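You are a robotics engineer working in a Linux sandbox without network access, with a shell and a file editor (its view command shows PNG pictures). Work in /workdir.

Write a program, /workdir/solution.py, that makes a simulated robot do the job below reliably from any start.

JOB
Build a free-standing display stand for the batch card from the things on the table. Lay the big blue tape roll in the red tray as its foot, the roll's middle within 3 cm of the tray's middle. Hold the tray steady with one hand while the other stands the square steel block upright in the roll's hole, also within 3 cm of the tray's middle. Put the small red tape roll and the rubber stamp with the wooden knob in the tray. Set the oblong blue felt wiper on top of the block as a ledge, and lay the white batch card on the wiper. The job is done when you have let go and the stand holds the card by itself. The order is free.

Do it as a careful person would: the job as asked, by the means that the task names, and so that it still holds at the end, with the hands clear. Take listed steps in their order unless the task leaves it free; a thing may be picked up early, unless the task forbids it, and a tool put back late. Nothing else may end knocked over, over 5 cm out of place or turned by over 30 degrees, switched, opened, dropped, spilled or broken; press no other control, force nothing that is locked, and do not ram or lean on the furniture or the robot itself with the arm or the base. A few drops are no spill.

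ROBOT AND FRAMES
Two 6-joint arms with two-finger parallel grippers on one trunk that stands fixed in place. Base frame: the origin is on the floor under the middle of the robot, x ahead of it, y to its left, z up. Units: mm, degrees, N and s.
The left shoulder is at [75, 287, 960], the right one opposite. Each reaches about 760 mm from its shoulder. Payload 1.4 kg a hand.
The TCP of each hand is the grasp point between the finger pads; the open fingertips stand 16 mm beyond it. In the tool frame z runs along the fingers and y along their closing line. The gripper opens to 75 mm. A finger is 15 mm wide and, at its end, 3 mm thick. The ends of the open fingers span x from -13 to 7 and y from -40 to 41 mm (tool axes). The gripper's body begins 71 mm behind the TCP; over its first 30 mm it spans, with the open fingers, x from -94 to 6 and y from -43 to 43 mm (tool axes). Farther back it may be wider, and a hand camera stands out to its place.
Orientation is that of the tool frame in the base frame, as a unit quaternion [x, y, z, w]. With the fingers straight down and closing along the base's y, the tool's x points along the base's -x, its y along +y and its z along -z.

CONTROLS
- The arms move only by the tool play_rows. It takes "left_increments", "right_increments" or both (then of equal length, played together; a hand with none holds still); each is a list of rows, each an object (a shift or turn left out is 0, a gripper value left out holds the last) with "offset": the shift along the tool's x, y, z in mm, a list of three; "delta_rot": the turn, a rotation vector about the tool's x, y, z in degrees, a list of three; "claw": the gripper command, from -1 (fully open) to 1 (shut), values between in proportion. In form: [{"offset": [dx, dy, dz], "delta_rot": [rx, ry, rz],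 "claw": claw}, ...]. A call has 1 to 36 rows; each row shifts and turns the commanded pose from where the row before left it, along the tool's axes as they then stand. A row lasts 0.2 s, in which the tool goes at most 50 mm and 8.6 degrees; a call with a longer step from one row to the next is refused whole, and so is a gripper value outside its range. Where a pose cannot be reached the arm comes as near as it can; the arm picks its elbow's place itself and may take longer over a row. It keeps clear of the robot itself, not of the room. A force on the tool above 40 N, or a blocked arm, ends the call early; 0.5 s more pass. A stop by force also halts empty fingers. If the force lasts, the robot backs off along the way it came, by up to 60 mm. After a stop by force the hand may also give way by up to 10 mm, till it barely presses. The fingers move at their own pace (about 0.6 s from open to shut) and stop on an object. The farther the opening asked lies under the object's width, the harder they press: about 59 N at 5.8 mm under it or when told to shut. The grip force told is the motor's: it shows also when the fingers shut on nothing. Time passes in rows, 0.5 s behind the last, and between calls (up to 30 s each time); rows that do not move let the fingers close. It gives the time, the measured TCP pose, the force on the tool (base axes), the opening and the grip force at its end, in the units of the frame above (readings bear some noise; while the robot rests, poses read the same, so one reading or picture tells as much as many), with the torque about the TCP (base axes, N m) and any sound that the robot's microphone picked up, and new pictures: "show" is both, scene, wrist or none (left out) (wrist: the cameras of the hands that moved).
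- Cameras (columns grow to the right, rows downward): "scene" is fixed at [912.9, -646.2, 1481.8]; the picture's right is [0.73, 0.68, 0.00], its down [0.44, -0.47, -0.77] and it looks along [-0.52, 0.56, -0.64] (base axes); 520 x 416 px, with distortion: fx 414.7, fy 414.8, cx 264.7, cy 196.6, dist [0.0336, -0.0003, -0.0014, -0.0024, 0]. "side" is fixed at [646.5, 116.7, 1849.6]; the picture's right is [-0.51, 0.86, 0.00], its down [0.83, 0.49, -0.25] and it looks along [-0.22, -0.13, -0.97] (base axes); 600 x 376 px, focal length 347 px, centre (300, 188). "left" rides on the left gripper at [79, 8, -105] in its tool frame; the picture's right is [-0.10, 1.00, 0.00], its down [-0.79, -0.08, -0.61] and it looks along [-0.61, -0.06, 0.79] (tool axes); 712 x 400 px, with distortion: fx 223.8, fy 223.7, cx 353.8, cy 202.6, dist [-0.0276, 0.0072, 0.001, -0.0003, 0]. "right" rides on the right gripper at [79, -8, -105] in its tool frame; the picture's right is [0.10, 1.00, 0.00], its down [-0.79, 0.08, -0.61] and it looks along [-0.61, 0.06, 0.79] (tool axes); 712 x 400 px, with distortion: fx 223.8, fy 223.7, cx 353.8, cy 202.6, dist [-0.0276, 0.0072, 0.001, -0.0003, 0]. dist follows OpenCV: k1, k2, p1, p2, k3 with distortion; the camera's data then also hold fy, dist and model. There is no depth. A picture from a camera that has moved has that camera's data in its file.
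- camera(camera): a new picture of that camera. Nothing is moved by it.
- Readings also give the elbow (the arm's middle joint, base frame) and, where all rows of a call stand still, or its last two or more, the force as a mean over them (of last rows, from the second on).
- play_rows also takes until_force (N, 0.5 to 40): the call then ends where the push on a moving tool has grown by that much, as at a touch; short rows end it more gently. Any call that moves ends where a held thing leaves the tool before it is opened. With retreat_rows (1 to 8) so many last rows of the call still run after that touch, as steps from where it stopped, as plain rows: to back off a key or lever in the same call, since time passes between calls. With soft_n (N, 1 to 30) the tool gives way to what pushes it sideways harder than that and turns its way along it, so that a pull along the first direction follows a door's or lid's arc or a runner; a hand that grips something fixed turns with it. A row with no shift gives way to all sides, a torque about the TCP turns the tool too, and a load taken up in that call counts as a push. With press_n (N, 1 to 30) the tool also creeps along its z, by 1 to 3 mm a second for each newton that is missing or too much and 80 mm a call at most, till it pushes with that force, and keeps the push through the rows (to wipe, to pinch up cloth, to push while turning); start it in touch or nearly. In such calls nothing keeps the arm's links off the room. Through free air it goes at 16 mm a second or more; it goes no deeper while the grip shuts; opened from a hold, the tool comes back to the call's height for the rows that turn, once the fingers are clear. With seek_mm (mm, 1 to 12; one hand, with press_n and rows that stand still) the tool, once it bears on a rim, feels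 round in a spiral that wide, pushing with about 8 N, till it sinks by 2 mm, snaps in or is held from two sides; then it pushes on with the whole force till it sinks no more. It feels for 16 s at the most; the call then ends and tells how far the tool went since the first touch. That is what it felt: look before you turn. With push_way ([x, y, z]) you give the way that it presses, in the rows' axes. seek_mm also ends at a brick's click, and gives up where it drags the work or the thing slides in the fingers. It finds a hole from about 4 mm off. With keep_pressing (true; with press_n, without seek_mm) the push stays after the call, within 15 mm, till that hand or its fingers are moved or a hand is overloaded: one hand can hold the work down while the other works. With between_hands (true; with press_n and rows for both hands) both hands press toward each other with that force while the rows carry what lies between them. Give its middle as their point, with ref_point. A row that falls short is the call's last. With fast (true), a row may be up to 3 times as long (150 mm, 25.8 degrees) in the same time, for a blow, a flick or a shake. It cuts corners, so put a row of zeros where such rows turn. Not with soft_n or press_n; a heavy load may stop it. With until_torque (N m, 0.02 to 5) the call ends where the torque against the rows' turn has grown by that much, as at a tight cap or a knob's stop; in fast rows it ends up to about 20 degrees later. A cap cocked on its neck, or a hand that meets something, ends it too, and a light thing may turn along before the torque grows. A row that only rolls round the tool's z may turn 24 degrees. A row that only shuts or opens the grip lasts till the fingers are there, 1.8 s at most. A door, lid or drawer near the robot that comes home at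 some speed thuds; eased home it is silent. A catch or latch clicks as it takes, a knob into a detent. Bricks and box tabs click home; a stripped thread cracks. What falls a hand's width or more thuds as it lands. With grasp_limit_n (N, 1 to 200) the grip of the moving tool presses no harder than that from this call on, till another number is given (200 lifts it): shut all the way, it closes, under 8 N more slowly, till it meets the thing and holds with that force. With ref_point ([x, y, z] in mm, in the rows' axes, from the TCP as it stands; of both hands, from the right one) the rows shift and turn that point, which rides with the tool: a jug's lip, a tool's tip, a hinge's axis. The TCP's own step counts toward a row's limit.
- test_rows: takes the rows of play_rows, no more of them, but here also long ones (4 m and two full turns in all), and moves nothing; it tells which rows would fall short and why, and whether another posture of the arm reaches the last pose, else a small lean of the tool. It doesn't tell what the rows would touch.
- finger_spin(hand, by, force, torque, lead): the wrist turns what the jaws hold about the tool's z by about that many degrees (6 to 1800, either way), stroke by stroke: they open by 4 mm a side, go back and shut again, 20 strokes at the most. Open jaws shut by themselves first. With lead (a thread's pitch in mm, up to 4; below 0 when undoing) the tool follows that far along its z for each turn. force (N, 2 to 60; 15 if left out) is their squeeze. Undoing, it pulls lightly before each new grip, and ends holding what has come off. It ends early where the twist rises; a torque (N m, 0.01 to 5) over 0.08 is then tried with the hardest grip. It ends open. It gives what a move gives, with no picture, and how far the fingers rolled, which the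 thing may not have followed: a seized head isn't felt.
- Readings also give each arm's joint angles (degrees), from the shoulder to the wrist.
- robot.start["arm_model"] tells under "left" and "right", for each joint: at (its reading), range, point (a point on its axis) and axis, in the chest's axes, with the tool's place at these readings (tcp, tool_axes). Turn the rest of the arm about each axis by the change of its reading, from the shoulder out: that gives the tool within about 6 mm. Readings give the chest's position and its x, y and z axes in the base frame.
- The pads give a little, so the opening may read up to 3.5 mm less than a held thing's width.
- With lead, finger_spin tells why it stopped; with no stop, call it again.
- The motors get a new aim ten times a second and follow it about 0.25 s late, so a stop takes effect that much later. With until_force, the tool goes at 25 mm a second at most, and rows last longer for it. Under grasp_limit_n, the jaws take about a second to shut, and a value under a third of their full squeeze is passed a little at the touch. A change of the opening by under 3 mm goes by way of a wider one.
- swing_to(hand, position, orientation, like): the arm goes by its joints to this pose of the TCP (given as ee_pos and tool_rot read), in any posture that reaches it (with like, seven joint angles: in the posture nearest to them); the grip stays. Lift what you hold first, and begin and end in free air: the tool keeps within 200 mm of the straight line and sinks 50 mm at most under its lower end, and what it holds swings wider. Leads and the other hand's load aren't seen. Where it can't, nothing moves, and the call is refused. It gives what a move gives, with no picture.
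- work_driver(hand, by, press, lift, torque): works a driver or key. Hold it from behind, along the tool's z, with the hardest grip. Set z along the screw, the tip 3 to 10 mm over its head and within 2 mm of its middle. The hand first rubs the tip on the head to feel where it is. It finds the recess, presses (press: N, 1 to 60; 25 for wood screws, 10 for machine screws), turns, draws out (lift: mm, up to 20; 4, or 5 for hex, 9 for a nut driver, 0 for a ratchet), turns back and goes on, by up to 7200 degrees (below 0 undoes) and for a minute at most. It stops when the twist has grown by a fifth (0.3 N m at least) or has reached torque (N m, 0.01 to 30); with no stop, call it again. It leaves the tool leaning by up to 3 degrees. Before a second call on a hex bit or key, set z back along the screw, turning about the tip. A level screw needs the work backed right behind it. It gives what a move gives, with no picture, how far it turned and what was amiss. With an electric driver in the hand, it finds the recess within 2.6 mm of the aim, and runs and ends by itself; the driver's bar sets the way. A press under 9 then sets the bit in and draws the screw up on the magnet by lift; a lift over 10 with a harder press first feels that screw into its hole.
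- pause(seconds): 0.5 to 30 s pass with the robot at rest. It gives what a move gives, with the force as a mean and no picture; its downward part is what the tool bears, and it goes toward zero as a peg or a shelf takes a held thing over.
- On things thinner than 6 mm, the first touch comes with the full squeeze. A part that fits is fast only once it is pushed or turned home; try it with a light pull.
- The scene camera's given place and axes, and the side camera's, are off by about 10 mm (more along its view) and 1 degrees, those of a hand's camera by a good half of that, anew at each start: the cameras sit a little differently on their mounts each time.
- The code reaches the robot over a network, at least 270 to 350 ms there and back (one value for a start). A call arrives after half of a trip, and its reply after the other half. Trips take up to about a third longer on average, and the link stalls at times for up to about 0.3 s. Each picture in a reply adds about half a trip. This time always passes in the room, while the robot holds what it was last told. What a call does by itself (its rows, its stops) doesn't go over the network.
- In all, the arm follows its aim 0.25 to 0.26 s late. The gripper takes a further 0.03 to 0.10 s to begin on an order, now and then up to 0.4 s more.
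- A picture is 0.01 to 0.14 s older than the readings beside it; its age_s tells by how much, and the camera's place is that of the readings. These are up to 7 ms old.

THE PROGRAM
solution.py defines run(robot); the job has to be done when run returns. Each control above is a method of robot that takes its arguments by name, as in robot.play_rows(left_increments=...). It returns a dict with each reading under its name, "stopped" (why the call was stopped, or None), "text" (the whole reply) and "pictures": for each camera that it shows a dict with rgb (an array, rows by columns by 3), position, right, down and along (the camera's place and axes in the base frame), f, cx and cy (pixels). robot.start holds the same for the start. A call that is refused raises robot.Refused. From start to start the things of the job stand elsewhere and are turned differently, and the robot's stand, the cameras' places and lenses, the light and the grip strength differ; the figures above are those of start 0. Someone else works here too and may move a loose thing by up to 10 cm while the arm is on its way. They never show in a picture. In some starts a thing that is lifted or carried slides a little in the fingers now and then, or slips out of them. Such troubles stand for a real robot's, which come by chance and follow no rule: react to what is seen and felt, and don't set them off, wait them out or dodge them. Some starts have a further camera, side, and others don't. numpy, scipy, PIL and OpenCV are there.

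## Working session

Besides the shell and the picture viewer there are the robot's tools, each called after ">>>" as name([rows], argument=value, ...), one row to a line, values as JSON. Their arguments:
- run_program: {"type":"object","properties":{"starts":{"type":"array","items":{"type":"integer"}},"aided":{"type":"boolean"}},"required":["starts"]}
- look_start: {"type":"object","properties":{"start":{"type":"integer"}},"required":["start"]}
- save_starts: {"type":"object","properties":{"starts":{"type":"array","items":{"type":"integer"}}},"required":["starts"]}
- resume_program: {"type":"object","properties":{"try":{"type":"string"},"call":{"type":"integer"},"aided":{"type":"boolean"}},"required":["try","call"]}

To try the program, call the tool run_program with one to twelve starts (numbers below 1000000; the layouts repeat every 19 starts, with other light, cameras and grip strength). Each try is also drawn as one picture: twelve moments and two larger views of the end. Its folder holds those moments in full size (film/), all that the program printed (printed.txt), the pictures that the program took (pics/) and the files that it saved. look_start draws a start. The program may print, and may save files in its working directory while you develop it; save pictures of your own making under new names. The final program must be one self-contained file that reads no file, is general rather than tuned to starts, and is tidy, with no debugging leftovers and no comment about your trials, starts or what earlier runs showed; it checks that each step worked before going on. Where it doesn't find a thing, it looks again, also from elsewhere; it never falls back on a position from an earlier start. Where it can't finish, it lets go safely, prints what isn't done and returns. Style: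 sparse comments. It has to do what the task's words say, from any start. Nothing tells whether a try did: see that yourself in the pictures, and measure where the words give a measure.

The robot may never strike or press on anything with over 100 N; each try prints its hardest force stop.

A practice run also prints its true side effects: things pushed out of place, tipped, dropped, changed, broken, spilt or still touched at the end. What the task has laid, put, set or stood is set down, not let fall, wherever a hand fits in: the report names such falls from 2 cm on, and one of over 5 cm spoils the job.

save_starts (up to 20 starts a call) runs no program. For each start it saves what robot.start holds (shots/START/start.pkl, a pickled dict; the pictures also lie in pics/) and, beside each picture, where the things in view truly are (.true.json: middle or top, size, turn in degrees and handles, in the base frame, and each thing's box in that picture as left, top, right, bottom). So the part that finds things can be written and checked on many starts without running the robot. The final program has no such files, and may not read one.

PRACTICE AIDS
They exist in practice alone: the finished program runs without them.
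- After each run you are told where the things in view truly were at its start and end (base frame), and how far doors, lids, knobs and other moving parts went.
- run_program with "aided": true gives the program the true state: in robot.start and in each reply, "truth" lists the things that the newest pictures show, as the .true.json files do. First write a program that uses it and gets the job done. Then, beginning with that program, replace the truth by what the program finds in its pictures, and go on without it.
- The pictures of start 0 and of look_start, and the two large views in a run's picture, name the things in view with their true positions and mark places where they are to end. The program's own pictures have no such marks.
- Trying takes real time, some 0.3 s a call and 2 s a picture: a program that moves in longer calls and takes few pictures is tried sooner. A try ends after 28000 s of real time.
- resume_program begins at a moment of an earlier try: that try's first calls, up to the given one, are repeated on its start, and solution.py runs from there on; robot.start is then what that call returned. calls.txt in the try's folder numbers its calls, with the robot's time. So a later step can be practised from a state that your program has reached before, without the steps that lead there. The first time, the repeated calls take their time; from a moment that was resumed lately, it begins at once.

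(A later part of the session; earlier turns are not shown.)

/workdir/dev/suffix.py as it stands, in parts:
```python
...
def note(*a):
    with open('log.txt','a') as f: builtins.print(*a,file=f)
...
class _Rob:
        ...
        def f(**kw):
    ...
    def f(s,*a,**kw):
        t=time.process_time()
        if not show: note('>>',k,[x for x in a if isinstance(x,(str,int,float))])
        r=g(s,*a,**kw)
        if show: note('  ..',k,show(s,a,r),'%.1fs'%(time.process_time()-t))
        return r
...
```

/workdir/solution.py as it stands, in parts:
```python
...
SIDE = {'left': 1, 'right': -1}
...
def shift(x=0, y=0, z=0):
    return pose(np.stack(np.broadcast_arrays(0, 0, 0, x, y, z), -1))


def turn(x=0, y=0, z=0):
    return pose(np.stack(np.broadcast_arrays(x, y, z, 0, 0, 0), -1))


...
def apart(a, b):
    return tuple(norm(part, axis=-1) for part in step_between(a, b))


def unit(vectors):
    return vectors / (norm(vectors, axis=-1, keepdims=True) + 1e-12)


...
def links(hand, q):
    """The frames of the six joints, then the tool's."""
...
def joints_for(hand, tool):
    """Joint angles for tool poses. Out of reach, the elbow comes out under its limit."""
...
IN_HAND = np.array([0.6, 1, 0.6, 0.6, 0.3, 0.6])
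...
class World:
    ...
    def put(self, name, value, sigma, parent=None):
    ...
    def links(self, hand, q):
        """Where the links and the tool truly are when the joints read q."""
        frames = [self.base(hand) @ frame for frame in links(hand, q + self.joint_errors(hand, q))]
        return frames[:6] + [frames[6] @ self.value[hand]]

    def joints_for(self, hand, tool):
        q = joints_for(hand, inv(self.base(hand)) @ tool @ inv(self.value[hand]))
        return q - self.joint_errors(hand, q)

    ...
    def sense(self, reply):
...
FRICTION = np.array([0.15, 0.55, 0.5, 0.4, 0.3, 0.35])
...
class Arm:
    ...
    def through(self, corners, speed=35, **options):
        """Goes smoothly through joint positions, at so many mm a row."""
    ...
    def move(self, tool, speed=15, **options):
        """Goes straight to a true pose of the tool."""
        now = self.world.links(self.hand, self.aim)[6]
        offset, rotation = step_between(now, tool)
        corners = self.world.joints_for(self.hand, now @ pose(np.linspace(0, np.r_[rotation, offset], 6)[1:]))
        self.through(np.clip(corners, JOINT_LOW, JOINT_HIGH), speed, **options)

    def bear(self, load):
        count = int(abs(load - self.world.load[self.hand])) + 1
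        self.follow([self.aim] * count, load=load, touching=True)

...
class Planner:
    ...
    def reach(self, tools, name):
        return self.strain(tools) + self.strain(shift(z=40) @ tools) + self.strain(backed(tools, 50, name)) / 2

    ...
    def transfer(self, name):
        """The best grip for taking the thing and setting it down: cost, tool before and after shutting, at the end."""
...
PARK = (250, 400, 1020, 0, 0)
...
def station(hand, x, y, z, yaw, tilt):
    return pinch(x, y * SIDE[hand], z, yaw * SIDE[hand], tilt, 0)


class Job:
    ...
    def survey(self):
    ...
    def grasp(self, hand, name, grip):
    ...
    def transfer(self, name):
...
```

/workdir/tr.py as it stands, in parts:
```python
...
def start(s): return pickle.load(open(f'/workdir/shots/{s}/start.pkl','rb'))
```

>>> run_program(starts=[0], aided=true)

```text
start 0: the program crashed; ended at 172 s after 56 calls; force stops 1, the hardest at 40 N; side effects: none; picture: runs/008_start0/film.png
truly, at the start (base frame, mm): masking tape middle [611.0, -241.0, 792.0], turned -179.0 degrees; reject tray middle [560.0, 13.0, 805.0], turned -82.0 degrees; height gauge block middle [588.0, 223.0, 825.0], turned 178.0 degrees; insulating tape middle [644.0, 359.0, 789.0], turned -70.0 degrees; rubber stamp middle [483.0, -458.0, 819.0], turned -151.0 degrees; felt wiper middle [423.0, -301.0, 801.0], turned -92.0 degrees; batch card middle [460.0, 290.0, 811.0], turned -90.0 degrees; main switch middle [475.0, -707.0, 852.0], turned to 0.0 degrees (shut -90.0, open 0.0); thermal paste tub middle [460.0, 290.0, 795.0], turned -90.0 degrees; feed start button middle [450.0, -780.0, 847.0], slid to -0.0 (shut 0.0, open 5.0); feed stop button middle [450.0, -840.0, 847.0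], slid to -0.0 (shut 0.0, open 5.0)
truly, at the end (base frame, mm): masking tape middle [611.0, -241.0, 792.0], turned -179.0 degrees; reject tray middle [560.0, 5.0, 805.0], turned -82.0 degrees; height gauge block middle [596.0, 222.0, 825.0], turned 178.0 degrees; insulating tape middle [644.0, 359.0, 789.0], turned -70.0 degrees; rubber stamp middle [483.0, -458.0, 819.0], turned -151.0 degrees; felt wiper middle [423.0, -301.0, 801.0], turned -92.0 degrees; batch card middle [460.0, 290.0, 811.0], turned -90.0 degrees; thermal paste tub middle [460.0, 290.0, 795.0], turned -90.0 degrees; ribbed end plate middle [710.0, 267.0, 468.0], turned -90.0 degrees; ribbed end plate middle [710.0, 187.0, 468.0], turned -90.0 degrees; ribbed end plate middle [710.0, 347.0, 468.0], turned -90.0 degrees; stack pusher middle [938.0, 251.0, 899.0], slid to 0.0 (shut 90.0, open -500.0); middle cupboard left door middle [420.0, 212.0, 429.0], turned to 0.0 degrees (shut 0.0, open 110.0); main switch middle [475.0, -707.0, 852.0], turned to 0.0 degrees (shut -90.0, open 0.0); busbar middle [575.0, 663.0, 787.0], turned -87.0 degrees; busbar middle [623.0, 663.0, 787.0], turned -91.0 degrees
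truly, parts that move: main switch turns from -90 (shut) to 0 (open) degrees: 0 at the start, 0 to 0 on the way, 0 at the end; feed start button slides from 0 (shut) to 5 (open) mm: -0 at the start, -0 to -0 on the way, -0 at the end; feed stop button slides from 0 (shut) to 5 (open) mm: -0 at the start, -0 to -0 on the way, -0 at the end; pusher back button slides from 0 (shut) to 5 (open) mm: -0 at the start, -0 to -0 on the way, -0 at the end; stack press button slides from 0 (shut) to 5 (open) mm: -0 at the start, -0 to -0 on the way, -0 at the end; cell call button slides from 0 (shut) to 5 (open) mm: -0 at the start, -0 to -0 on the way, -0 at the end; clamp switch turns from -45 (shut) to 45 (open) degrees: -45 at the start, -45 to -45 on the way, -45 at the end; feed speed switch turns from -45 (shut) to 45 (open) degrees: -45 at the start, -45 to -45 on the way, -45 at the end
Traceback (most recent call last):
  File "solution.py", line 1224, in run
    try: _J.run()
         ~~~~~~^^
  File "solution.py", line 1247, in _exp
    T('down',lambda:a.move(shift(z=-90)@w.links('left',a.aim)[6],10,touching=True)); T('unload',lambda:a.bear(0)); a.set_gap(75)
                                                                                                                   ~~~~~~~~~^^^^
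  File "solution.py", line 786, in set_gap
    self.send([{'claw': 1 - 2 * gap / OPEN}, {}, {}], grasp_limit_n=force)
    ~~~~~~~~~^^^^^^^^^^^^^^^^^^^^^^^^^^^^^^^^^^^^^^^^^^^^^^^^^^^^^^^^^^^^^
  File "solution.py", line 717, in send
    raise Trouble(f"the {self.hand} arm stopped: {reply['stopped']}")
<run_path>.Trouble: the left arm stopped: stopped in row 2 (left hand): the force on the tool passed its limit at 40 N (the readings are from after the stop); the commanded pose is now the measured one
```

```bash
cd /workdir; awk '/TEST/{p=1} p' runs/008_start0/log.txt | sed 's/ rows pos//; s/ q \[[^]]*\]//; s/ gap.*//' | cut -c1-150 | awk '/^TEST/{printf "\n"} {printf "%s ", $0}' | cut -c1-330
```

```text
TEST bear 3 #13 t66.4 left 5 [592. 222. 855.] lag [-0.1, 0.1, 0.1, 0.8, 0.2, -0.2] mm [ 3.4 -0.1  3.7] F [-2.  0. -1.]    dist 23 4.1 
TEST bear 0 #14 t68.3 left 5 [592. 222. 854.] lag [-0.2, 0.0, 0.0, 0.7, 0.2, -0.2] mm [2.4 1.  1.9] F [-4.  0.  2.]    dist 5 0.6 
TEST bear 5 #15 t70.6 left 7 [593. 223. 855.] lag [-0.2, 0.1, 0.1, 0.9, 0.2, -0.2] mm [3.8 0.8 4. ] F [-1.  0. -3.]    dist 39 6.7 
TEST bear 0 #16 t72.9 left 7 [592. 222. 854.] lag [-0.2, 0.0, 0.0, 0.7, 0.3, -0.3] mm [2.4 0.8 1.9] F [-3. -0.  1.]    dist 5 0.6 
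TEST bear 7 #17 t76.2 left 12 [594. 222. 856.] lag [-0.1, 0.1, 0.1, 0.9, 0.1, -0.3] mm [3.7 0.2 4. ] F [-3.  0. -4.]    dist 58 9.7 
TEST bear 0 #18 t78.8 left 9 [592. 222. 854.] lag [-0.2, 0.0, 0.1, 0.7, 0.4, -0.3] mm [3.  0.4 2.5] F [-4. -0.  1.]    dist 5 0.7 
TEST bear 9 #19 t82.5 left 14 [594. 222. 856.] lag [-0.2, 0.2, 0.2, 0.9, 0.2, -0.3] mm [4.6 0.7 5.6] F [-2.  0. -6.]    dist 74 12.6 
TEST bear 0 #20 t85.6 left 11 [592. 223. 854.] lag [-0.2, 0.0, 0.1, 0.7, 0.4, -0.4] mm [3.  0.5 2.5] F [ 1. -0.  0.]    dist 5 0.7 
TEST bear 2 #21 t87.3 left 4 [593. 223. 854.] lag [-0.2, 0.0, 0.1, 0.9, 0.4, -0.4] mm [3.6 0.4 3.1] F [-1. -0.  1.]    dist 13 2.2 
TEST bear 4 #22 t88.9 left 4 [593. 222. 855.] lag [-0.1, 0.1, 0.2, 0.7, 0.3, -0.3] mm [ 3.6 -0.3  4.1] F [-4.  1. -4.]    dist 30 5.3 
TEST bear 6 #23 t91.2 left 7 [593. 222. 856.] lag [-0.1, 0.1, 0.2, 0.8, 0.3, -0.4] mm [ 3.9 -0.3  4.4] F [-3.  1. -4.]    dist 48 8.2 
TEST bear 8 #24 t93.5 left 7 [594. 222. 856.] lag [-0.2, 0.1, 0.2, 0.9, 0.2, -0.4] mm [4.4 0.9 4.6] F [ 0. -0. -6.]    dist 66 11.2 
TEST bear 9 #25 t95.5 left 6 [594. 223. 856.] lag [-0.2, 0.1, 0.2, 0.9, 0.3, -0.4] mm [4.4 0.6 4.6] F [-2.  0. -7.]    dist 75 12.7 
TEST bear 10 #26 t97.5 left 6 [594. 223. 857.] lag [-0.2, 0.2, 0.3, 0.9, 0.2, -0.4] mm [5.1 0.7 6.2] F [-2. -1. -8.]    dist 83 14.0 
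TEST bear 11.2 #27 t100.0 left 6 [592. 222. 854.] lag [-0.2, 0.0, 0.2, 0.6, 0.4, -0.4] mm [3.2 0.5 2.9] F [ 0. -0. -2.]   ODD #27 play_rows stopped in row 6 (left hand): the arm was blocked; the commanded pose is now the measured one ['stops so far: 1', 'stopped in row    ODD #28 swing_to None ['stops so far: 1'] TROUBLE the lef
TEST lift #29 t106.5 left 20 [550. 229. 874.] lag [0.04, -4.11, -2.77, -7.12, 0.17, 0.03] mm [-42.2   6.4 -70.5] F [ -1.   1. -10.]   ODD #29 play_rows stopped in row 20 (left hand): the arm was blocked; the commanded pose is now the measured one ['stops so far: 2', 'stopped in row   ODD #30 swing_to None ['stops so far: 2'] TRO
TEST dz 0 #31 t109.8 left 7 [551. 229. 873.] lag [-0.0, 0.0, -0.1, 0.3, 0.0, -0.0] mm [ 0.6 -0.1 -0. ] F [  0.   0. -10.]   ODD #31 play_rows None ['stops so far: 2']    dist 79 13.4 
TEST dz 0 #32 t112.0 left 7 [551. 229. 873.] lag [0.0, -0.0, 0.0, -0.0, 0.0, 0.0] mm [0. 0. 0.] F [  2.  -0. -11.]   ODD #32 play_rows None ['stops so far: 2']    dist 80 13.5 
TEST dz 0.3 #33 t114.3 left 7 [551. 229. 873.] lag [0.0, -0.03, -0.03, 0.06, -0.0, 0.0] mm [ 0.  -0.  -0.3] F [ -0.  -0. -11.]   ODD #33 play_rows None ['stops so far: 2']    dist 81 13.5 
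TEST dz -0.3 #34 t116.5 left 7 [551. 229. 873.] lag [-0.0, 0.03, 0.13, -0.06, 0.0, -0.0] mm [ 0.5 -0.1  0.9] F [  0.  -0. -11.]   ODD #34 play_rows None ['stops so far: 2']    dist 79 13.4 
TEST dz 1 #35 t118.8 left 7 [551. 229. 874.] lag [0.0, -0.09, -0.01, 0.1, -0.0, 0.0] mm [ 0.2 -0.  -0.6] F [ -3.   1. -13.]   ODD #35 play_rows None ['stops so far: 2']    dist 83 13.7 
TEST dz -1 #36 t121.0 left 7 [552. 229. 874.] lag [-0.0, 0.09, 0.11, -0.2, 0.0, -0.0] mm [-0.  0.  1.] F [ -4.   0. -12.]   ODD #36 play_rows None ['stops so far: 2']    dist 80 13.8 
TEST dz 2 #37 t123.3 left 7 [551. 229. 875.] lag [0.0, -0.17, -0.12, 0.19, -0.0, 0.0] mm [-0.2  0.  -1.8] F [ -2.   0. -14.]   ODD #37 play_rows None ['stops so far: 2']    dist 86 13.9 
TEST dz -2 #38 t125.5 left 7 [555. 228. 876.] lag [-0.0, 0.17, 0.12, 0.81, 0.0, -0.0] mm [ 3.9 -0.7  3.8] F [  2.  -0. -10.]   ODD #38 play_rows None ['stops so far: 2']    dist 72 12.4 
TEST dz 4 #39 t127.8 left 7 [554. 228. 877.] lag [0.0, -0.24, -0.15, -0.11, -0.0, 0.0] mm [-1.6  0.3 -3.1] F [ -1.  -0. -14.]   ODD #39 play_rows None ['stops so far: 2']    dist 88 14.2 
TEST dz -4 #40 t130.2 left 7 [554. 228. 874.] lag [-0.0, 0.24, -0.15, 0.31, -0.1, -0.0] mm [0.7 0.2 1.7] F [ -1.   0. -10.]   ODD #40 play_rows None ['stops so far: 2']    dist 69 11.9 
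TEST dz 8 #41 t132.7 left 8 [554. 228. 878.] lag [0.1, -0.57, -0.01, 0.08, -0.0, 0.0] mm [-0.7 -0.8 -4.7] F [  1.  -0. -15.]   ODD #41 play_rows None ['stops so far: 2']    dist 92 14.5 
TEST dz -8 #42 t135.1 left 8 [555. 228. 874.] lag [-0.0, 0.18, 0.49, -0.37, 0.0, -0.0] mm [ 1.5 -0.2  3.7] F [-2.  0. -9.]   ODD #42 play_rows None ['stops so far: 2']    dist 66 11.8 
TEST raw 0.5 #43 t137.8 left 9 [555. 229. 873.] lag [-0.1, 0.0, -0.1, 0.0, 0.0, 0.0] mm [-0.4  1.  -0.6] F [-2.  0. -8.]   ODD #43 play_rows None ['stops so far: 2']    dist 67 11.9 
TEST raw 1 #44 t140.4 left 9 [555. 229. 873.] lag [-0.1, 0.0, -0.1, 0.0, 0.0, 0.0] mm [-0.4  1.  -0.6] F [-2.  1. -9.]   ODD #44 play_rows None ['stops so far: 2']    dist 67 11.9 
TEST raw 2 #45 t143.1 left 9 [555. 230. 873.] lag [-0.2, 0.0, -0.1, 0.0, 0.0, 0.0] mm [-0.3  1.8 -0.6] F [ -1.  -0. -10.]   ODD #45 play_rows None ['stops so far: 2']    dist 67 11.9 
TEST raw -3.5 #46 t145.7 left 9 [554. 228. 872.] lag [-0.1, -0.1, -0.1, 0.0, 0.0, 0.0] mm [-0.6  1.  -1.4] F [-2.  0. -9.]   ODD #46 play_rows None ['stops so far: 2']    dist 68 12.0 
TEST raw 4 #47 t148.3 left 9 [554. 230. 872.] lag [-0.3, -0.1, -0.1, 0.0, 0.0, 0.0] mm [-0.3  2.7 -1.4] F [ -0.  -1. -10.]   ODD #47 play_rows None ['stops so far: 2']    dist 68 12.0 
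TEST raw -4 #48 t150.9 left 9 [554. 229. 872.] lag [-0.1, -0.1, -0.1, 0.0, 0.0, 0.0] mm [-0.6  1.  -1.4] F [-1.  0. -9.]   ODD #48 play_rows None ['stops so far: 2']    dist 68 12.0 
TEST rawx -6 #49 t153.6 left 9 [555. 229. 872.] lag [-0.1, -0.5, 0.7, -0.8, 0.0, 0.0] mm [ 0.2  0.9 -1.5] F [ -7.   1. -11.]   ODD #49 play_rows None ['stops so far: 2']    dist 74 12.4 
TEST rawx 6 #50 t156.2 left 9 [555. 228. 871.] lag [-0.1, -0.5, 0.3, -0.3, 0.0, 0.0] mm [-0.1  0.9 -3. ] F [ 2. -0. -9.]   ODD #50 play_rows None ['stops so far: 2']    dist 69 12.3 
TEST rawx -12 #51 t158.8 left 9 [560. 228. 877.] lag [-0.1, -1.0, 2.5, -2.1, 0.0, 0.0] mm [4.2 0.1 2.6] F [ -6.   1. -12.]   ODD #51 play_rows None ['stops so far: 2']    dist 74 12.4 
TEST rawx 12 #52 t161.5 left 9 [555. 228. 867.] lag [-0.1, -0.9, 0.2, 0.0, 0.0, 0.0] mm [-0.2  0.9 -6.3] F [  2.  -1. -10.]   ODD #52 play_rows None ['stops so far: 2']    dist 72 12.5 
TEST down #53 t166.3 left 20 [600. 221. 853.] lag [-0.04, 4.82, 2.04, 5.64, -0.37, 0.06] mm [43.8 -6.3 67.9] F [-4.  0.  7.]   ODD #53 play_rows None ['stops so far: 2']    dist 15 0.8 
TEST unload #54 t169.8 left 13 [598. 220. 849.] lag [0.06, 4.62, 1.84, 5.84, -0.37, 0.06] mm [42.8 -7.1 65.4] F [-10.   2.  17.]   ODD #54 play_rows None ['stops so far: 2']    dist 91 13.5 #55 t171.0 left 3 [577. 228. 801.] lag [-0.24, 0.42, 0.54, 4.44, -0.77, 0.36] mm [21.2  0.5 16.3] F [0. 1. 0.]   ODD #55 play_rows stopped i
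```

```bash
cd /workdir; grep -A6 'TEST bear 11.2' runs/008_start0/log.txt | cut -c1-150
cat src/*.py dev/dbg.py dev/suffix.py > solution.py; cat >> solution.py <<'E'
def _sync(s,h):
    a=s.arms[h]; T=station(h,*PARK)@turn(y=-10)
    s.world.sense(s.robot.swing_to(hand=h,position=T[:3,3].tolist(),orientation=Rotation.from_matrix(T[:3,:3]).as_quat().tolist(),like=list(s.robot.start[h+'_joint angles']))); a.command=T; a.aim=joints_for(h,T); a.bias*=0; a.heading*=0
def _exp(s):
    w=s.world; rng=np.random.default_rng(int(abs(s.robot.start['left_ee_pos'][1])*10))
    for h in SIDE: _sync(s,h)
    for h in SIDE:
        a=s.arms[h]
        for k in range(14):
            while 1:
                T=station(h,rng.uniform(400,690),rng.uniform(150,450),rng.uniform(975,1000),rng.uniform(-40,40),rng.uniform(15,55))
                if Planner(w,h).reach(T,'block')<4: break
            def fix(): a.bias*=0; a.friction=FRICTION.copy()
            fix(); a.through(w.joints_for(h,T),40)
            for d in (20,20,6,3):
                fix(); a.move(shift(*unit(rng.normal(size=3))*d)@w.links(h,a.aim)[6])
        _sync(s,h)
    s.survey(); a=s.arms['left']
    c,b,af,e=Planner(w,'left').transfer('block'); s.grasp('left','block',b); w.put('block',inv(af),3*IN_HAND,'left'); a.held='block'
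    def T(tag,f):
        note('TEST',tag); bl=''
        try: f()
        except Trouble as t: bl='BLOCKED'
        r=_REC[-1]; q=r['aim'] if bl else r['q']
        note('RES',tag,bl,'dist %.0f %.1f'%apart(links('left',r['cmd'])[6],links('left',q)[6]),r['cmd']-q)
    T('bear',lambda:a.bear(11.2)); T('lift',lambda:a.move(shift(z=40)@w.links('left',a.aim)[6],10)); T('up',lambda:a.through(a.aim+[0,-22,10,8,0,0],20))
    for x,t in ((560,30),(600,33),(630,36),(650,38),(670,40),(690,43),(700,46),(600,46),(500,46),(420,46),(380,50),(380,54),(380,58),(500,20)):
        for z in (1010,990):
            a.bias*=0; a.friction=FRICTION.copy()
            T((x,t,z),lambda:a.through(joints_for('left',station('left',x,300,z,0,t)),20))
    for k in range(8):
        while 1:
            P=station('left',rng.uniform(400,640),rng.uniform(150,450),rng.uniform(1000,1020),rng.uniform(-30,30),rng.uniform(15,33))
            if Planner(w,'left').reach(P,'block')<4: break
        fix(); T('r',lambda:a.through(w.joints_for('left',P),22))
        for d in (20,20,6,3):
            fix(); T('r',lambda:a.move(shift(*unit(rng.normal(size=3))*d)@w.links('left',a.aim)[6]))
Job.run=_exp
E
```

```text
TEST bear 11.2
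#27 t100.0 left 6 rows pos [592. 222. 854.] q [-10.  34. 103.  -9.   6.  -4.] lag [-0.2, 0.0, 0.2, 0.6, 0.4, -0.4] mm [3.2 0.5 2.9] F [ 0. -0. -2.] ga
  ODD #27 play_rows stopped in row 6 (left hand): the arm was blocked; the commanded pose is now the measured one ['stops so far: 1', 'stopped in row 
  ODD #28 swing_to None ['stops so far: 1']
TROUBLE the left arm stopped: stopped in row 6 (left hand): the arm was blocked; the commanded pose is now the measured one
   dist 100 16.5
TEST lift
```

>>> run_program(starts=[1,4,9], aided=true)

```text
start 1: the program crashed; ended at 333 s after 152 calls; force stops 0; side effects: none; picture: runs/009_start1/film.png
truly, at the start (base frame, mm): masking tape middle [664.0, -271.0, 792.0], turned 107.0 degrees; reject tray middle [526.0, 3.0, 805.0], turned 84.0 degrees; height gauge block middle [645.0, 343.0, 825.0], turned 36.0 degrees; insulating tape middle [730.0, 404.0, 789.0], turned 55.0 degrees; rubber stamp middle [562.0, -434.0, 819.0], turned 45.0 degrees; felt wiper middle [505.0, -271.0, 801.0], turned -8.0 degrees; batch card middle [510.0, 290.0, 811.0], turned -90.0 degrees; thermal paste tub middle [510.0, 290.0, 795.0], turned -90.0 degrees; main switch middle [525.0, -707.0, 852.0], turned to 0.0 degrees (shut -90.0, open 0.0); feed start button middle [500.0, -780.0, 847.0], slid to -0.0 (shut 0.0, open 5.0)
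truly, at the end (base frame, mm): masking tape middle [664.0, -271.0, 792.0], turned 107.0 degrees; reject tray middle [526.0, 3.0, 805.0], turned 84.0 degrees; height gauge block middle [645.0, 343.0, 825.0], turned 36.0 degrees; insulating tape middle [730.0, 404.0, 789.0], turned 55.0 degrees; rubber stamp middle [562.0, -434.0, 819.0], turned 45.0 degrees; felt wiper middle [505.0, -271.0, 801.0], turned -8.0 degrees; batch card middle [510.0, 290.0, 811.0], turned -90.0 degrees; thermal paste tub middle [510.0, 290.0, 795.0], turned -90.0 degrees
truly, parts that move: main switch turns from -90 (shut) to 0 (open) degrees: 0 at the start, 0 to 0 on the way, 0 at the end; feed start button slides from 0 (shut) to 5 (open) mm: -0 at the start, -0 to -0 on the way, -0 at the end; stack pusher slides from 90 (shut) to -500 (open) mm: 0 at the start, 0 to 0 on the way, 0 at the end; pusher back button slides from 0 (shut) to 5 (open) mm: -0 at the start, -0 to -0 on the way, -0 at the end; stack press button slides from 0 (shut) to 5 (open) mm: -0 at the start, -0 to -0 on the way, -0 at the end; cell call button slides from 0 (shut) to 5 (open) mm: -0 at the start, -0 to -0 on the way, -0 at the end; clamp switch turns from -45 (shut) to 45 (open) degrees: -45 at the start, -45 to -45 on the way, -45 at the end; feed speed switch turns from -45 (shut) to 45 (open) degrees: -45 at the start, -45 to -45 on the way, -45 at the end
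Traceback (most recent call last):
  File "solution.py", line 1224, in run
    try: _J.run()
         ~~~~~~^^
  File "solution.py", line 1246, in _exp
    s.survey(); a=s.arms['left']
    ~~~~~~~~^^
  File "solution.py", line 1213, in f
    r=g(s,*a,**kw)
  File "solution.py", line 1003, in survey
    raise Trouble(f'the {name} was not found')
<run_path>.Trouble: the machine was not found

start 4: the program ran to its end; ended at 593 s after 233 calls; force stops 1, the hardest at 40 N; side effects: end block is still touched; picture: runs/009_start4/film.png
truly, at the start (base frame, mm): masking tape middle [538.0, -339.0, 792.0], turned -158.0 degrees; reject tray middle [479.0, 30.0, 805.0], turned 158.0 degrees; height gauge block middle [526.0, 283.0, 825.0], turned -17.0 degrees; insulating tape middle [510.0, 397.0, 789.0], turned -175.0 degrees; rubber stamp middle [413.0, -453.0, 819.0], turned 169.0 degrees; felt wiper middle [397.0, -305.0, 801.0], turned 166.0 degrees; batch card middle [410.0, 290.0, 811.0], turned -90.0 degrees; thermal paste tub middle [410.0, 290.0, 795.0], turned -90.0 degrees; main switch middle [425.0, -707.0, 852.0], turned to 0.0 degrees (shut -90.0, open 0.0); feed start button middle [400.0, -780.0, 847.0], slid to -0.0 (shut 0.0, open 5.0); feed stop button middle [400.0, -840.0, 847.0], slid to -0.0 (shut 0.0, open 5.0); clamp switch middle [660.0, -508.0, 838.0], turned to -45.0 degrees (shut -45.0, open 45.0); feed speed switch middle [480.0, -820.0, 853.0], turned to -45.0 degrees (shut -45.0, open 45.0); cell call button middle [660.0, -440.0, 832.0], slid to -0.0 (shut 0.0, open 5.0)
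truly, at the end (base frame, mm): masking tape middle [538.0, -339.0, 792.0], turned -158.0 degrees; reject tray middle [479.0, 30.0, 805.0], turned 158.0 degrees; height gauge block middle [510.0, 263.0, 942.0], turned 14.0 degrees; insulating tape middle [510.0, 397.0, 789.0], turned -175.0 degrees; rubber stamp middle [413.0, -453.0, 819.0], turned 169.0 degrees; felt wiper middle [397.0, -305.0, 801.0], turned 166.0 degrees; batch card middle [410.0, 290.0, 811.0], turned -90.0 degrees; thermal paste tub middle [410.0, 290.0, 795.0], turned -90.0 degrees; stack pusher middle [888.0, 251.0, 899.0], slid to -0.0 (shut 90.0, open -500.0); main switch middle [425.0, -707.0, 852.0], turned to 0.0 degrees (shut -90.0, open 0.0); busbar middle [525.0, 663.0, 787.0], turned -87.0 degrees; busbar middle [573.0, 663.0, 787.0], turned -91.0 degrees
truly, parts that move: main switch turns from -90 (shut) to 0 (open) degrees: 0 at the start, 0 to 0 on the way, 0 at the end; feed start button slides from 0 (shut) to 5 (open) mm: -0 at the start, -0 to -0 on the way, -0 at the end; feed stop button slides from 0 (shut) to 5 (open) mm: -0 at the start, -0 to -0 on the way, -0 at the end; clamp switch turns from -45 (shut) to 45 (open) degrees: -45 at the start, -45 to -45 on the way, -45 at the end; feed speed switch turns from -45 (shut) to 45 (open) degrees: -45 at the start, -45 to -45 on the way, -45 at the end; cell call button slides from 0 (shut) to 5 (open) mm: -0 at the start, -0 to -0 on the way, -0 at the end; stack pusher slides from 90 (shut) to -500 (open) mm: 0 at the start, 0 to 0 on the way, -0 at the end; pusher back button slides from 0 (shut) to 5 (open) mm: -0 at the start, -0 to -0 on the way, -0 at the end

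start 9: the program ran to its end; ended at 572 s after 231 calls; force stops 0; side effects: end block is still touched; picture: runs/009_start9/film.png
truly, at the start (base frame, mm): masking tape middle [611.0, -321.0, 792.0], turned -21.0 degrees; reject tray middle [604.0, -62.0, 805.0], turned 87.0 degrees; height gauge block middle [555.0, 315.0, 825.0], turned 112.0 degrees; insulating tape middle [690.0, 389.0, 789.0], turned -119.0 degrees; rubber stamp middle [453.0, -511.0, 819.0], turned -82.0 degrees; felt wiper middle [441.0, -320.0, 801.0], turned -145.0 degrees; batch card middle [460.0, 240.0, 811.0], turned -90.0 degrees; thermal paste tub middle [460.0, 240.0, 795.0], turned -90.0 degrees; main switch middle [475.0, -757.0, 852.0], turned to 0.0 degrees (shut -90.0, open 0.0); feed start button middle [450.0, -830.0, 847.0], slid to -0.0 (shut 0.0, open 5.0)
truly, at the end (base frame, mm): masking tape middle [611.0, -321.0, 792.0], turned -21.0 degrees; reject tray middle [604.0, -62.0, 805.0], turned 87.0 degrees; height gauge block middle [389.0, 438.0, 963.0], turned 105.0 degrees; insulating tape middle [690.0, 389.0, 789.0], turned -119.0 degrees; rubber stamp middle [453.0, -511.0, 819.0], turned -82.0 degrees; felt wiper middle [441.0, -320.0, 801.0], turned -145.0 degrees; batch card middle [460.0, 240.0, 811.0], turned -90.0 degrees; thermal paste tub middle [460.0, 240.0, 795.0], turned -90.0 degrees; busbar middle [575.0, 613.0, 787.0], turned -87.0 degrees; busbar middle [623.0, 613.0, 787.0], turned -91.0 degrees; busbar middle [575.0, 669.0, 787.0], turned -93.0 degrees; mica board middle [465.0, 740.0, 781.0], turned -88.0 degrees; busbar tray middle [600.0, 670.0, 790.0], turned -90.0 degrees; busbar middle [623.0, 669.0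, 787.0], turned -94.0 degrees; busbar middle [575.0, 725.0, 787.0], turned -94.0 degrees; busbar middle [623.0, 725.0, 787.0], turned -89.0 degrees
truly, parts that move: main switch turns from -90 (shut) to 0 (open) degrees: 0 at the start, 0 to 0 on the way, 0 at the end; feed start button slides from 0 (shut) to 5 (open) mm: -0 at the start, -0 to -0 on the way, -0 at the end; stack pusher slides from 90 (shut) to -500 (open) mm: 0 at the start, 0 to 0 on the way, 0 at the end; pusher back button slides from 0 (shut) to 5 (open) mm: -0 at the start, -0 to -0 on the way, -0 at the end; stack press button slides from 0 (shut) to 5 (open) mm: -0 at the start, -0 to -0 on the way, -0 at the end; cell call button slides from 0 (shut) to 5 (open) mm: -0 at the start, -0 to -0 on the way, -0 at the end; clamp switch turns from -45 (shut) to 45 (open) degrees: -45 at the start, -45 to -45 on the way, -45 at the end; feed speed switch turns from -45 (shut) to 45 (open) degrees: -45 at the start, -45 to -45 on the way, -45 at the end
```

```bash
cd /workdir; grep RES runs/009_start1/log.txt | grep -v 'RES r'; grep -h RES runs/009_start[49]/log.txt | grep -B1 BLOCK
```

```text
RES (670, 40, 990)  dist 56 11.6 [ 0.  -0.8 -3.3 -7.5  0.2  0.1]
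RES (690, 43, 1010) BLOCKED dist 37 7.8 [ 0.  -4.2  5.2 -8.9  0.2  0.1]
RES (690, 43, 990) BLOCKED dist 38 7.8 [ 0.  -4.2  5.2 -8.9  0.  -0.3]
--
RES (600, 46, 1010)  dist 98 18.0 [  0.1  -5.5  -1.4 -11.1  -0.    0.4]
RES (600, 46, 990) BLOCKED dist 97 16.9 [ 0.1 -4.7 -2.7 -9.5 -0.   0.4]
--
RES (380, 54, 1010)  dist 85 17.5 [  0.   -3.1  -2.9 -11.5  -0.1   0.3]
RES (380, 54, 990) BLOCKED dist 79 15.9 [  0.   -1.9  -2.9 -11.2   0.2   0.4]
RES (380, 58, 1010) BLOCKED dist 96 18.9 [ -0.   -3.   -4.  -12.    0.3  -0. ]
RES (380, 58, 990) BLOCKED dist 88 17.9 [ -0.   -3.   -3.  -12.   -0.3  -0. ]
```

```bash
cd /workdir; for s in 4 9; do awk '/TEST bear/{p=1} p' runs/009_start$s/log.txt | grep -v 'TEST\|None .*stops so far: [0-9]*.\]$' | sed 's/ rows pos//; s/ lag \[[^]]*\]//; s/ gap.*//; s/(left hand)//g; s/; the commanded pose is now the measured one//g' | awk '/RES r/{exit} {printf "%s ", $0} /^RES/{printf "\n"}' | cut -c1-400 | tail -n +6; done; head -22 runs/009_start4/printed.txt; grep -h 'FIND\|  L' runs/009_start1/log.txt | cut -c1-200
```

```text
#162 t395.1 left 10 [ 602.  300. 1012.] q [-0. 46. 36. 64. -0. -0.] mm [ 2.2 -0.3  2.7] F [ -9.  -0. -15.] RES (600, 33, 1010)  dist 64 11.5 [ 0.2 -3.1 -3.8 -4.6 -0.2  0.2] 
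#163 t397.6 left 8 [602. 300. 986.] q [-0. 44. 46. 57. -0. -0.] mm [ 1.5 -0.3 -4.1] F [ 9. -0. -8.] RES (600, 33, 990)  dist 78 13.4 [ 0.2 -4.9 -2.9 -5.6  0.   0.2] 
#164 t400.3 left 9 [621. 300. 968.] q [-0. 57. 26. 67.  0. -0.] mm [ -5.8   0.3 -39.2] F [ -9.  -1. -15.] RES (630, 36, 1010)  dist 61 10.1 [ 0.2 -1.8 -6.5 -1.7  0.1  0.2] 
#165 t403.0 left 9 [634. 300. 997.] q [-0. 51. 32. 59.  0. -0.] mm [4.6 0.2 7.2] F [10. -1. -6.] RES (630, 36, 990)  dist 75 12.6 [ 0.2 -4.4 -2.4 -5.8 -0.2  0.3] 
#166 t405.2 left 7 [631. 300. 970.] q [-0. 57. 25. 65. -0.  0.] mm [ -8.2  -0.2 -32.8] F [-11.  -0. -13.] RES (650, 38, 1010)  dist 59 10.4 [ 0.2 -1.3 -6.1 -3.  -0.2  0.3] 
#167 t407.9 left 9 [639. 300. 966.] q [-0. 59. 23. 64.  0. -0.] mm [ -8.5   0.  -22.7] F [ 3.  0. -4.] RES (650, 38, 990)  dist 51 9.4 [ 0.2 -1.2 -4.4 -3.9 -0.1  0.1] 
#168 t410.6 left 9 [638. 300. 966.] q [ 0. 58. 25. 63. -0. -0.] mm [-12.8   0.7 -33.7] F [ -8.   1. -11.] RES (670, 40, 1010)  dist 65 11.9 [ 0.1 -1.3 -5.8 -4.8  0.   0.1] 
#169 t413.2 left 9 [641. 300. 966.] q [-0. 59. 22. 64.  0. -0.] mm [-18.2   0.  -18.2] F [-3.  0. -3.] RES (670, 40, 990)  dist 56 11.6 [ 0.  -0.8 -3.3 -7.5  0.2  0.1] 
#170 t416.6 left 10 [637. 300. 963.] q [-0. 59. 22. 65.  0.  0.] mm [-29.7   0.1 -34. ] F [ 1. -0.  1.]   ODD #170 play_rows stopped in row 10 : the arm was blocked ['stops so far: 1', 'stopped in row 10 : the arm was blocked'] RES (690, 43, 1010) BLOCKED dist 37 7.8 [ 0.  -4.2  5.2 -8.9  0.2  0.1] 
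#172 t420.1 left 11 [631. 299. 952.] q [-0. 59. 24. 65.  0.  0.] mm [-43.3   0.1 -29.8] F [10.  1.  3.]   ODD #172 play_rows stopped in row 8 : the force on the tool passed its limit at 40 N (the readings are from after the stop) ['stops so far: 2, the hardest at 40 N', 'stopped in row 8 : the force on the tool passed its limit at 40 N (the readings are from after the stop)']   ODD #173 swing_to N
#174 t424.6 left 13 [642. 299. 967.] q [-0. 59. 22. 63.  0. -0.] mm [-37.9  -1.1 -32.9] F [-14.   1.  -5.]   ODD #174 play_rows None ['stops so far: 2, the hardest at 40 N'] RES (700, 46, 1010)  dist 91 19.7 [  0.1  -1.1  -3.5 -15.1  -0.   -0.2] 
#175 t427.8 left 11 [643. 301. 965.] q [ 0. 59. 23. 63.  0. -0.] mm [-45.3   0.9 -19.6] F [-22.  -1.  -2.]   ODD #175 play_rows None ['stops so far: 2, the hardest at 40 N'] RES (700, 46, 990)  dist 87 19.8 [  0.    0.9  -4.2 -16.5  -0.    0.1] 
#176 t431.2 left 13 [ 599.  299. 1007.] q [-0. 29. 70. 36.  0. -0.] mm [-0.8 -1.  -2.3] F [11. -0. -6.]   ODD #176 play_rows None ['stops so far: 2, the hardest at 40 N'] RES (600, 46, 1010)  dist 98 18.0 [  0.1  -5.5  -1.4 -11.1  -0.    0.4] 
#177 t434.2 left 8 [565. 300. 926.] q [-0. 33. 78. 37.  0.  0.] mm [-34.5   0.4 -63.2] F [  1.   0. -11.]   ODD #177 play_rows stopped in row 8 : the arm was blocked ['stops so far: 3, the hardest at 40 N', 'stopped in row 8 : the arm was blocked']   ODD #178 swing_to None ['stops so far: 3, the hardest at 40 N'] RES (600, 46, 990) BLOCKED dist 97 16.9 [ 0.1 -4.7 -2.7 -9.5 -0.   0.4] 
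#179 t439.0 left 14 [ 503.  300. 1008.] q [  0.   6. 101.  27.  -0.  -0.] mm [ 2.3 -0.3 -2.2] F [ 6.  1. -8.]   ODD #179 play_rows None ['stops so far: 3, the hardest at 40 N'] RES (500, 46, 1010)  dist 85 16.3 [-0.1 -4.6 -2.3 -9.4  0.1 -0.1] 
#180 t441.4 left 8 [500. 300. 990.] q [ -0.   6. 105.  23.   0.  -0.] mm [ 0.5  0.  -0.6] F [ 4. -1. -9.]   ODD #180 play_rows None ['stops so far: 3, the hardest at 40 N'] RES (500, 46, 990)  dist 85 16.3 [-0.  -4.2 -2.4 -9.7  0.   0.4] 
#181 t444.9 left 13 [ 422.  300. 1010.] q [ -0. -12. 118.  27.  -0.   0.] mm [ 1.8 -0.8 -0.5] F [ 6.  0. -9.]   ODD #181 play_rows None ['stops so far: 3, the hardest at 40 N'] RES (420, 46, 1010)  dist 72 14.4 [-0.  -3.5 -2.8 -8.1  0.   0.2] 
#182 t447.3 left 8 [420. 301. 991.] q [ -0. -12. 122.  23.   0.   0.] mm [0.1 0.4 0.8] F [ 1. -1. -8.]   ODD #182 play_rows None ['stops so far: 3, the hardest at 40 N'] RES (420, 46, 990)  dist 71 14.2 [-0.  -2.2 -2.9 -9.1  0.2 -0.1] 
#183 t450.2 left 10 [ 382.  300. 1010.] q [  0. -24. 128.  25.  -0.  -0.] mm [1.3 0.2 0.3] F [ 5.  1. -9.]   ODD #183 play_rows None ['stops so far: 3, the hardest at 40 N'] RES (380, 50, 1010)  dist 73 15.1 [-0.1 -3.1 -2.7 -9.3  0.2 -0.3] 
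#184 t452.7 left 8 [380. 300. 991.] q [ -0. -24. 133.  21.   0.  -0.] mm [-0.4  0.2  1.4] F [ 0.  0. -8.]   ODD #184 play_rows None ['stops so far: 3, the hardest at 40 N'] RES (380, 50, 990)  dist 75 15.6 [ -0.   -2.3  -2.6 -10.6  -0.    0. ] 
#185 t455.2 left 8 [ 380.  299. 1009.] q [ -0. -27. 133.  21.  -0.  -0.] mm [-0.5 -0.7 -0.8] F [  4.   1. -10.]   ODD #185 play_rows None ['stops so far: 3, the hardest at 40 N'] RES (380, 54, 1010)  dist 85 17.5 [  0.   -3.1  -2.9 -11.5  -0.1   0.3] 
#186 t458.1 left 8 [333. 300. 935.] q [ -0. -25. 140.  26.  -0.  -0.] mm [-47.2  -0.3 -55.2] F [ -2.   1. -10.]   ODD #186 play_rows stopped in row 8 : the arm was blocked ['stops so far: 4, the hardest at 40 N', 'stopped in row 8 : the arm was blocked']   ODD #187 swing_to None ['stops so far: 4, the hardest at 40 N'] RES (380, 54, 990) BLOCKED dist 79 15.9 [  0.   -1.9  -2.9 -11.2   0.2   0.4] 
#188 t463.6 left 15 [333. 301. 947.] q [ -0. -28. 140.  26.   0.  -0.] mm [-47.1   0.9 -62.8] F [-1.  0. -9.]   ODD #188 play_rows stopped in row 15 : the arm was blocked ['stops so far: 5, the hardest at 40 N', 'stopped in row 15 : the arm was blocked']   ODD #189 swing_to None ['stops so far: 5, the hardest at 40 N'] RES (380, 58, 1010) BLOCKED dist 96 18.9 [ -0.   -3.   -4.  -12.    0.3  -0. ] 
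#190 t468.8 left 14 [331. 300. 928.] q [ -0. -28. 144.  21.  -0.  -0.] mm [-48.9  -0.7 -61.6] F [ -3.  -1. -10.]   ODD #190 play_rows stopped in row 14 : the arm was blocked ['stops so far: 6, the hardest at 40 N', 'stopped in row 14 : the arm was blocked']   ODD #191 swing_to None ['stops so far: 6, the hardest at 40 N'] RES (380, 58, 990) BLOCKED dist 88 17.9 [ -0.   -3.   -3.  -12.   -0.3  -0. 
#192 t475.0 left 21 [ 503.  300. 1013.] q [-0. 30. 59. 70.  0. -0.] mm [ 2.9 -0.2  2.7] F [ -7.   0. -14.]   ODD #192 play_rows None ['stops so far: 6, the hardest at 40 N'] RES (500, 20, 1010)  dist 37 6.6 [ 0.1 -2.3 -3.2 -1.2  0.1  0.3] 
#193 t477.5 left 8 [505. 300. 987.] q [-0. 30. 65. 64.  0. -0.] mm [ 4.7 -0.5 -3.5] F [10.  1. -8.]   ODD #193 play_rows None ['stops so far: 6, the hardest at 40 N'] RES (500, 20, 990)  dist 47 8.1 [ 0.2 -4.2 -2.3 -1.6 -0.3  0.3] 
#194 t481.1 left 14 [ 487.  406. 1006.] q [15. 23. 73. 59. -8. 19.] mm [ 5.3  1.2 -3.4] F [  6.   2. -10.]   ODD #194 play_rows None ['stops so far: 6, the hardest at 40 N'] 
#166 t390.8 left 10 [ 598.  300. 1011.] q [-0. 47. 34. 66.  0. -0.] mm [-1.8 -0.1  0.6] F [ 3.  1. -8.] RES (600, 33, 1010)  dist 68 12.9 [-0.2 -4.  -2.1 -6.8 -0.3 -0.3] 
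#167 t393.2 left 8 [600. 301. 982.] q [ 0. 45. 44. 59. -0.  0.] mm [-0.1  0.7 -8.3] F [12.  0. -7.] RES (600, 33, 990)  dist 83 14.8 [-0.3 -6.3 -0.9 -7.6 -0.2 -0.2] 
#168 t395.9 left 9 [613. 300. 961.] q [-0. 59. 22. 71.  0.  0.] mm [-14.    0.1 -46.4] F [ -3.  -1. -11.] RES (630, 36, 1010)  dist 71 12.9 [-0.2 -3.8 -3.4 -5.6 -0.1 -0.5] 
#169 t398.7 left 10 [631. 301. 980.] q [ 0. 54. 29. 62.  0. -0.] mm [  0.5   1.2 -10.3] F [11. -1. -8.] RES (630, 36, 990)  dist 93 15.9 [-0.3 -7.5  0.7 -9.1 -0.2 -0.3] 
#170 t401.1 left 8 [627. 300. 958.] q [-0. 61. 19. 69.  0. -0.] mm [-12.    0.  -46.3] F [ 6. -0. -9.] RES (650, 38, 1010)  dist 73 13.1 [-0.1 -5.4 -0.3 -7.4 -0.3 -0.1] 
#171 t403.9 left 10 [636. 300. 934.] q [-0. 63. 22. 65.  0.  0.] mm [-11.1   0.1 -54.4] F [ 8. -0. -9.] RES (650, 38, 990)  dist 84 14.0 [-0.2 -5.  -3.1 -6.  -0.3 -0.2] 
#172 t407.1 left 12 [639. 300. 961.] q [-0. 61. 20. 65.  0.  0.] mm [-12.2   0.1 -38.3] F [ 2.  0. -9.] RES (670, 40, 1010)  dist 79 13.8 [-0.2 -5.1 -1.3 -7.3 -0.3 -0.5] 
#173 t409.7 left 9 [648. 299. 940.] q [-0. 64. 20. 63.  0. -0.] mm [-11.7   0.  -43.6] F [ -7.  -0. -11.] RES (670, 40, 990)  dist 78 13.7 [-0.2 -4.9 -0.8 -8.  -0.3 -0.4] 
#174 t412.8 left 11 [658. 299. 956.] q [-0. 63. 20. 61.  0. -0.] mm [ -9.4  -1.  -41.8] F [ -5.   0. -11.] RES (690, 43, 1010)  dist 90 15.1 [-0.1 -6.  -0.5 -8.6 -0.3 -0.4] 
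#175 t415.4 left 9 [662. 300. 937.] q [-0. 65. 19. 60.  0. -0.] mm [-12.5  -0.1 -45.9] F [ -0.   0. -10.] RES (690, 43, 990)  dist 85 14.8 [-0.  -5.3 -0.4 -9.2 -0.3 -0.3] 
#176 t418.4 left 11 [670. 300. 961.] q [-0. 62. 20. 57.  0.  0.] mm [-10.2   0.1 -39.1] F [ -7.   1. -12.] RES (700, 46, 1010)  dist 92 15.7 [-0.  -5.2 -1.5 -9.  -0.3 -0.2] 
#177 t421.0 left 9 [674. 300. 939.] q [-0. 64. 21. 56.  0. -0.] mm [-14.3   0.  -44.5] F [ -8.  -0. -11.] RES (700, 46, 990)  dist 89 15.7 [-0.  -4.  -2.4 -9.3 -0.3 -0.4] 
#178 t424.6 left 14 [ 598.  300. 1002.] q [-0. 29. 72. 35.  0. -0.] mm [-1.9 -0.1 -9. ] F [ 9. -0. -8.] RES (600, 46, 1010)  dist 105 18.4 [ -0.   -5.5  -2.7 -10.2  -0.3  -0.3] 
#179 t426.8 left 7 [598. 300. 985.] q [-0. 29. 76. 30.  0.  0.] mm [-1.8  0.1 -5.2] F [ 8. -1. -9.] RES (600, 46, 990)  dist 102 18.0 [ -0.   -5.2  -2.4 -10.3  -0.3  -0.2] 
#180 t430.4 left 14 [ 497.  300. 1006.] q [ -0.   6. 102.  28.   0.  -0.] mm [-2.3  0.3 -4.4] F [ 6.  0. -8.] RES (500, 46, 1010)  dist 89 17.1 [ -0.   -4.2  -2.8 -10.1  -0.4  -0.4] 
#181 t432.8 left 8 [497. 300. 990.] q [  0.   6. 105.  24.  -0.  -0.] mm [-3.  -0.2 -0. ] F [ 1.  0. -8.] RES (500, 46, 990)  dist 82 16.4 [ -0.1  -3.3  -2.2 -10.9  -0.   -0.3] 
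#182 t436.1 left 12 [ 419.  301. 1008.] q [ -0. -11. 118.  29.   0.  -0.] mm [-1.   0.9 -2.3] F [  4.  -0. -10.] RES (420, 46, 1010)  dist 74 15.6 [-0.2 -3.8 -2.3 -9.5  0.  -0.1] 
#183 t438.5 left 8 [416. 301. 988.] q [  0. -12. 122.  25.   0.   0.] mm [-4.   0.7 -2.4] F [ 4. -2. -9.] RES (420, 46, 990)  dist 80 16.7 [ -0.2  -3.3  -2.5 -10.8  -0.3  -0.2] 
#184 t441.3 left 10 [ 379.  300. 1008.] q [ -0. -24. 128.  26.  -0.  -0.] mm [-0.7 -0.6 -1.8] F [  4.  -0. -10.] RES (380, 50, 1010)  dist 76 16.1 [ -0.2  -3.4  -2.4 -10.3  -0.1  -0.4] 
#185 t443.7 left 8 [378. 301. 989.] q [  0. -24. 132.  22.  -0.   0.] mm [-2.7  0.9 -1.5] F [ 3. -1. -8.] RES (380, 50, 990)  dist 81 17.2 [ -0.4  -3.2  -2.3 -11.7   0.5  -0.5] 
#186 t446.3 left 9 [ 377.  302. 1007.] q [  0. -27. 133.  21.  -0.   0.] mm [-2.7  1.4 -3.3] F [  2.  -0. -10.] RES (380, 54, 1010)  dist 87 18.0 [ -0.4  -3.1  -2.9 -12.1   0.4  -0.5] 
#187 t448.7 left 8 [377. 302. 987.] q [  0. -27. 137.  17.   0.  -0.] mm [-3.1  1.7 -2.9] F [-1.  0. -7.] RES (380, 54, 990)  dist 83 17.2 [ -0.5  -2.1  -2.5 -12.6   0.3  -0.4] 
#188 t451.3 left 9 [ 376.  301. 1005.] q [  0. -30. 137.  16.   0.  -0.] mm [-3.8  1.3 -5.1] F [  2.   1. -10.] RES (380, 58, 1010)  dist 94 19.3 [ -0.3  -3.   -3.1 -13.2   0.   -0.3] 
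#189 t453.7 left 8 [377. 300. 985.] q [  0. -29. 141.  12.  -0.  -0.] mm [-3.2  0.2 -4.5] F [-0. -2. -8.] RES (380, 58, 990)  dist 89 18.4 [ -0.3  -2.2  -2.7 -13.5  -0.2   0. ] 
#190 t459.1 left 23 [ 497.  301. 1011.] q [ 0. 30. 59. 71.  0.  0.] mm [-3.3  1.1  0.8] F [ -7.   0. -15.] RES (500, 20, 1010)  dist 41 8.2 [-0.2 -2.4 -3.2 -2.7 -0.1 -0.2] 
#191 t461.6 left 8 [499. 301. 988.] q [-0. 30. 64. 66.  0. -0.] mm [-1.2  0.6 -2.1] F [ 8. -1. -8.] RES (500, 20, 990)  dist 47 9.5 [-0.2 -4.3 -1.6 -3.6 -0.3 -0.4] 
#192 t465.8 left 17 [ 463.  376. 1001.] q [  8.  14.  87.  51.  10. -13.] mm [ 0.1  1.3 -2.1] F [ 6.  1. -8.] 
  L1 ri:right 0.86/559/4 le:left  0.89/561/1
FIND tray True [(np.float64(1.53), [524.0, 4.0, 780.0]), (np.float64(1.53), [523.0, 3.0, 780.0]), (np.float64(1.53), [524.0, 4.0, 780.0]), (np.float64(1.53), [525.0, 5.0, 780.0])] 1.7s
FIND blue roll True [(np.float64(1.23), [656.0, -245.0, 780.0]), (np.float64(1.17), [656.0, -246.0, 780.0]), (np.float64(-1.01), [733.0, -189.0, 780.0]), (np.float64(-1.01), [745.0, -211.0, 780.0])] 0
FIND red roll True [(np.float64(0.96), [725.0, 428.0, 780.0]), (np.float64(0.94), [725.0, 428.0, 780.0]), (np.float64(-0.15), [578.0, -125.0, 780.0]), (np.float64(-0.17), [470.0, 170.0, 780.0])] 0.3s
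FIND wiper True [(np.float64(0.61), [501.0, -252.0, 780.0]), (np.float64(0.61), [503.0, -252.0, 780.0]), (np.float64(0.6), [504.0, -250.0, 780.0]), (np.float64(0.6), [504.0, -249.0, 780.0])] 0.8s
FIND stamp True [(np.float64(0.55), [561.0, -406.0, 780.0]), (np.float64(0.53), [558.0, -411.0, 780.0]), (np.float64(0.11), [556.0, -415.0, 780.0]), (np.float64(-0.14), [560.0, -406.0, 780.0])] 0.6s
  L2 le:left  0.87/561/0 le:tray 0.98/502/7 le:blue  1.00/45/0 le:red r 0.37/153/2! le:wiper 1.00/161/0 le:stamp 0.95/154/0
  L3 le:left  0.67/561/0 le:tray 0.93/624/1 le:blue  0.94/275/0 le:red r 0.24/50/0!
  L4 le:left  0.86/561/0 le:tray 0.99/480/1 le:blue  0.77/131/0 le:red r 0.81/129/0
  L5 ri:right 0.76/558/0 ri:tray 0.24/487/2! ri:blue  0.23/82/0! ri:red r 0.00/37/0! ri:wiper 0.00/188/0! ri:stamp 0.00/215/0!
  L6 ri:right 0.69/558/0 ri:tray 0.27/623/9! ri:blue  0.05/229/0! ri:red r 0.00/162/0! ri:wiper 0.00/222/0! ri:stamp 0.00/160/0!
  L7 ri:right 0.74/558/0 ri:tray 0.25/427/10! ri:blue  0.02/125/0! ri:wiper 0.00/198/0! ri:stamp 0.00/141/0!
FIND machine False [(np.float64(0.04), [758.0, -367.0, 780.0]), (np.float64(0.01), [766.0, -381.0, 780.0]), (np.float64(-0.36), [749.0, -682.0, 780.0]), (np.float64(-0.64), [728.0, -441.0, 780.0])] 0.
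```

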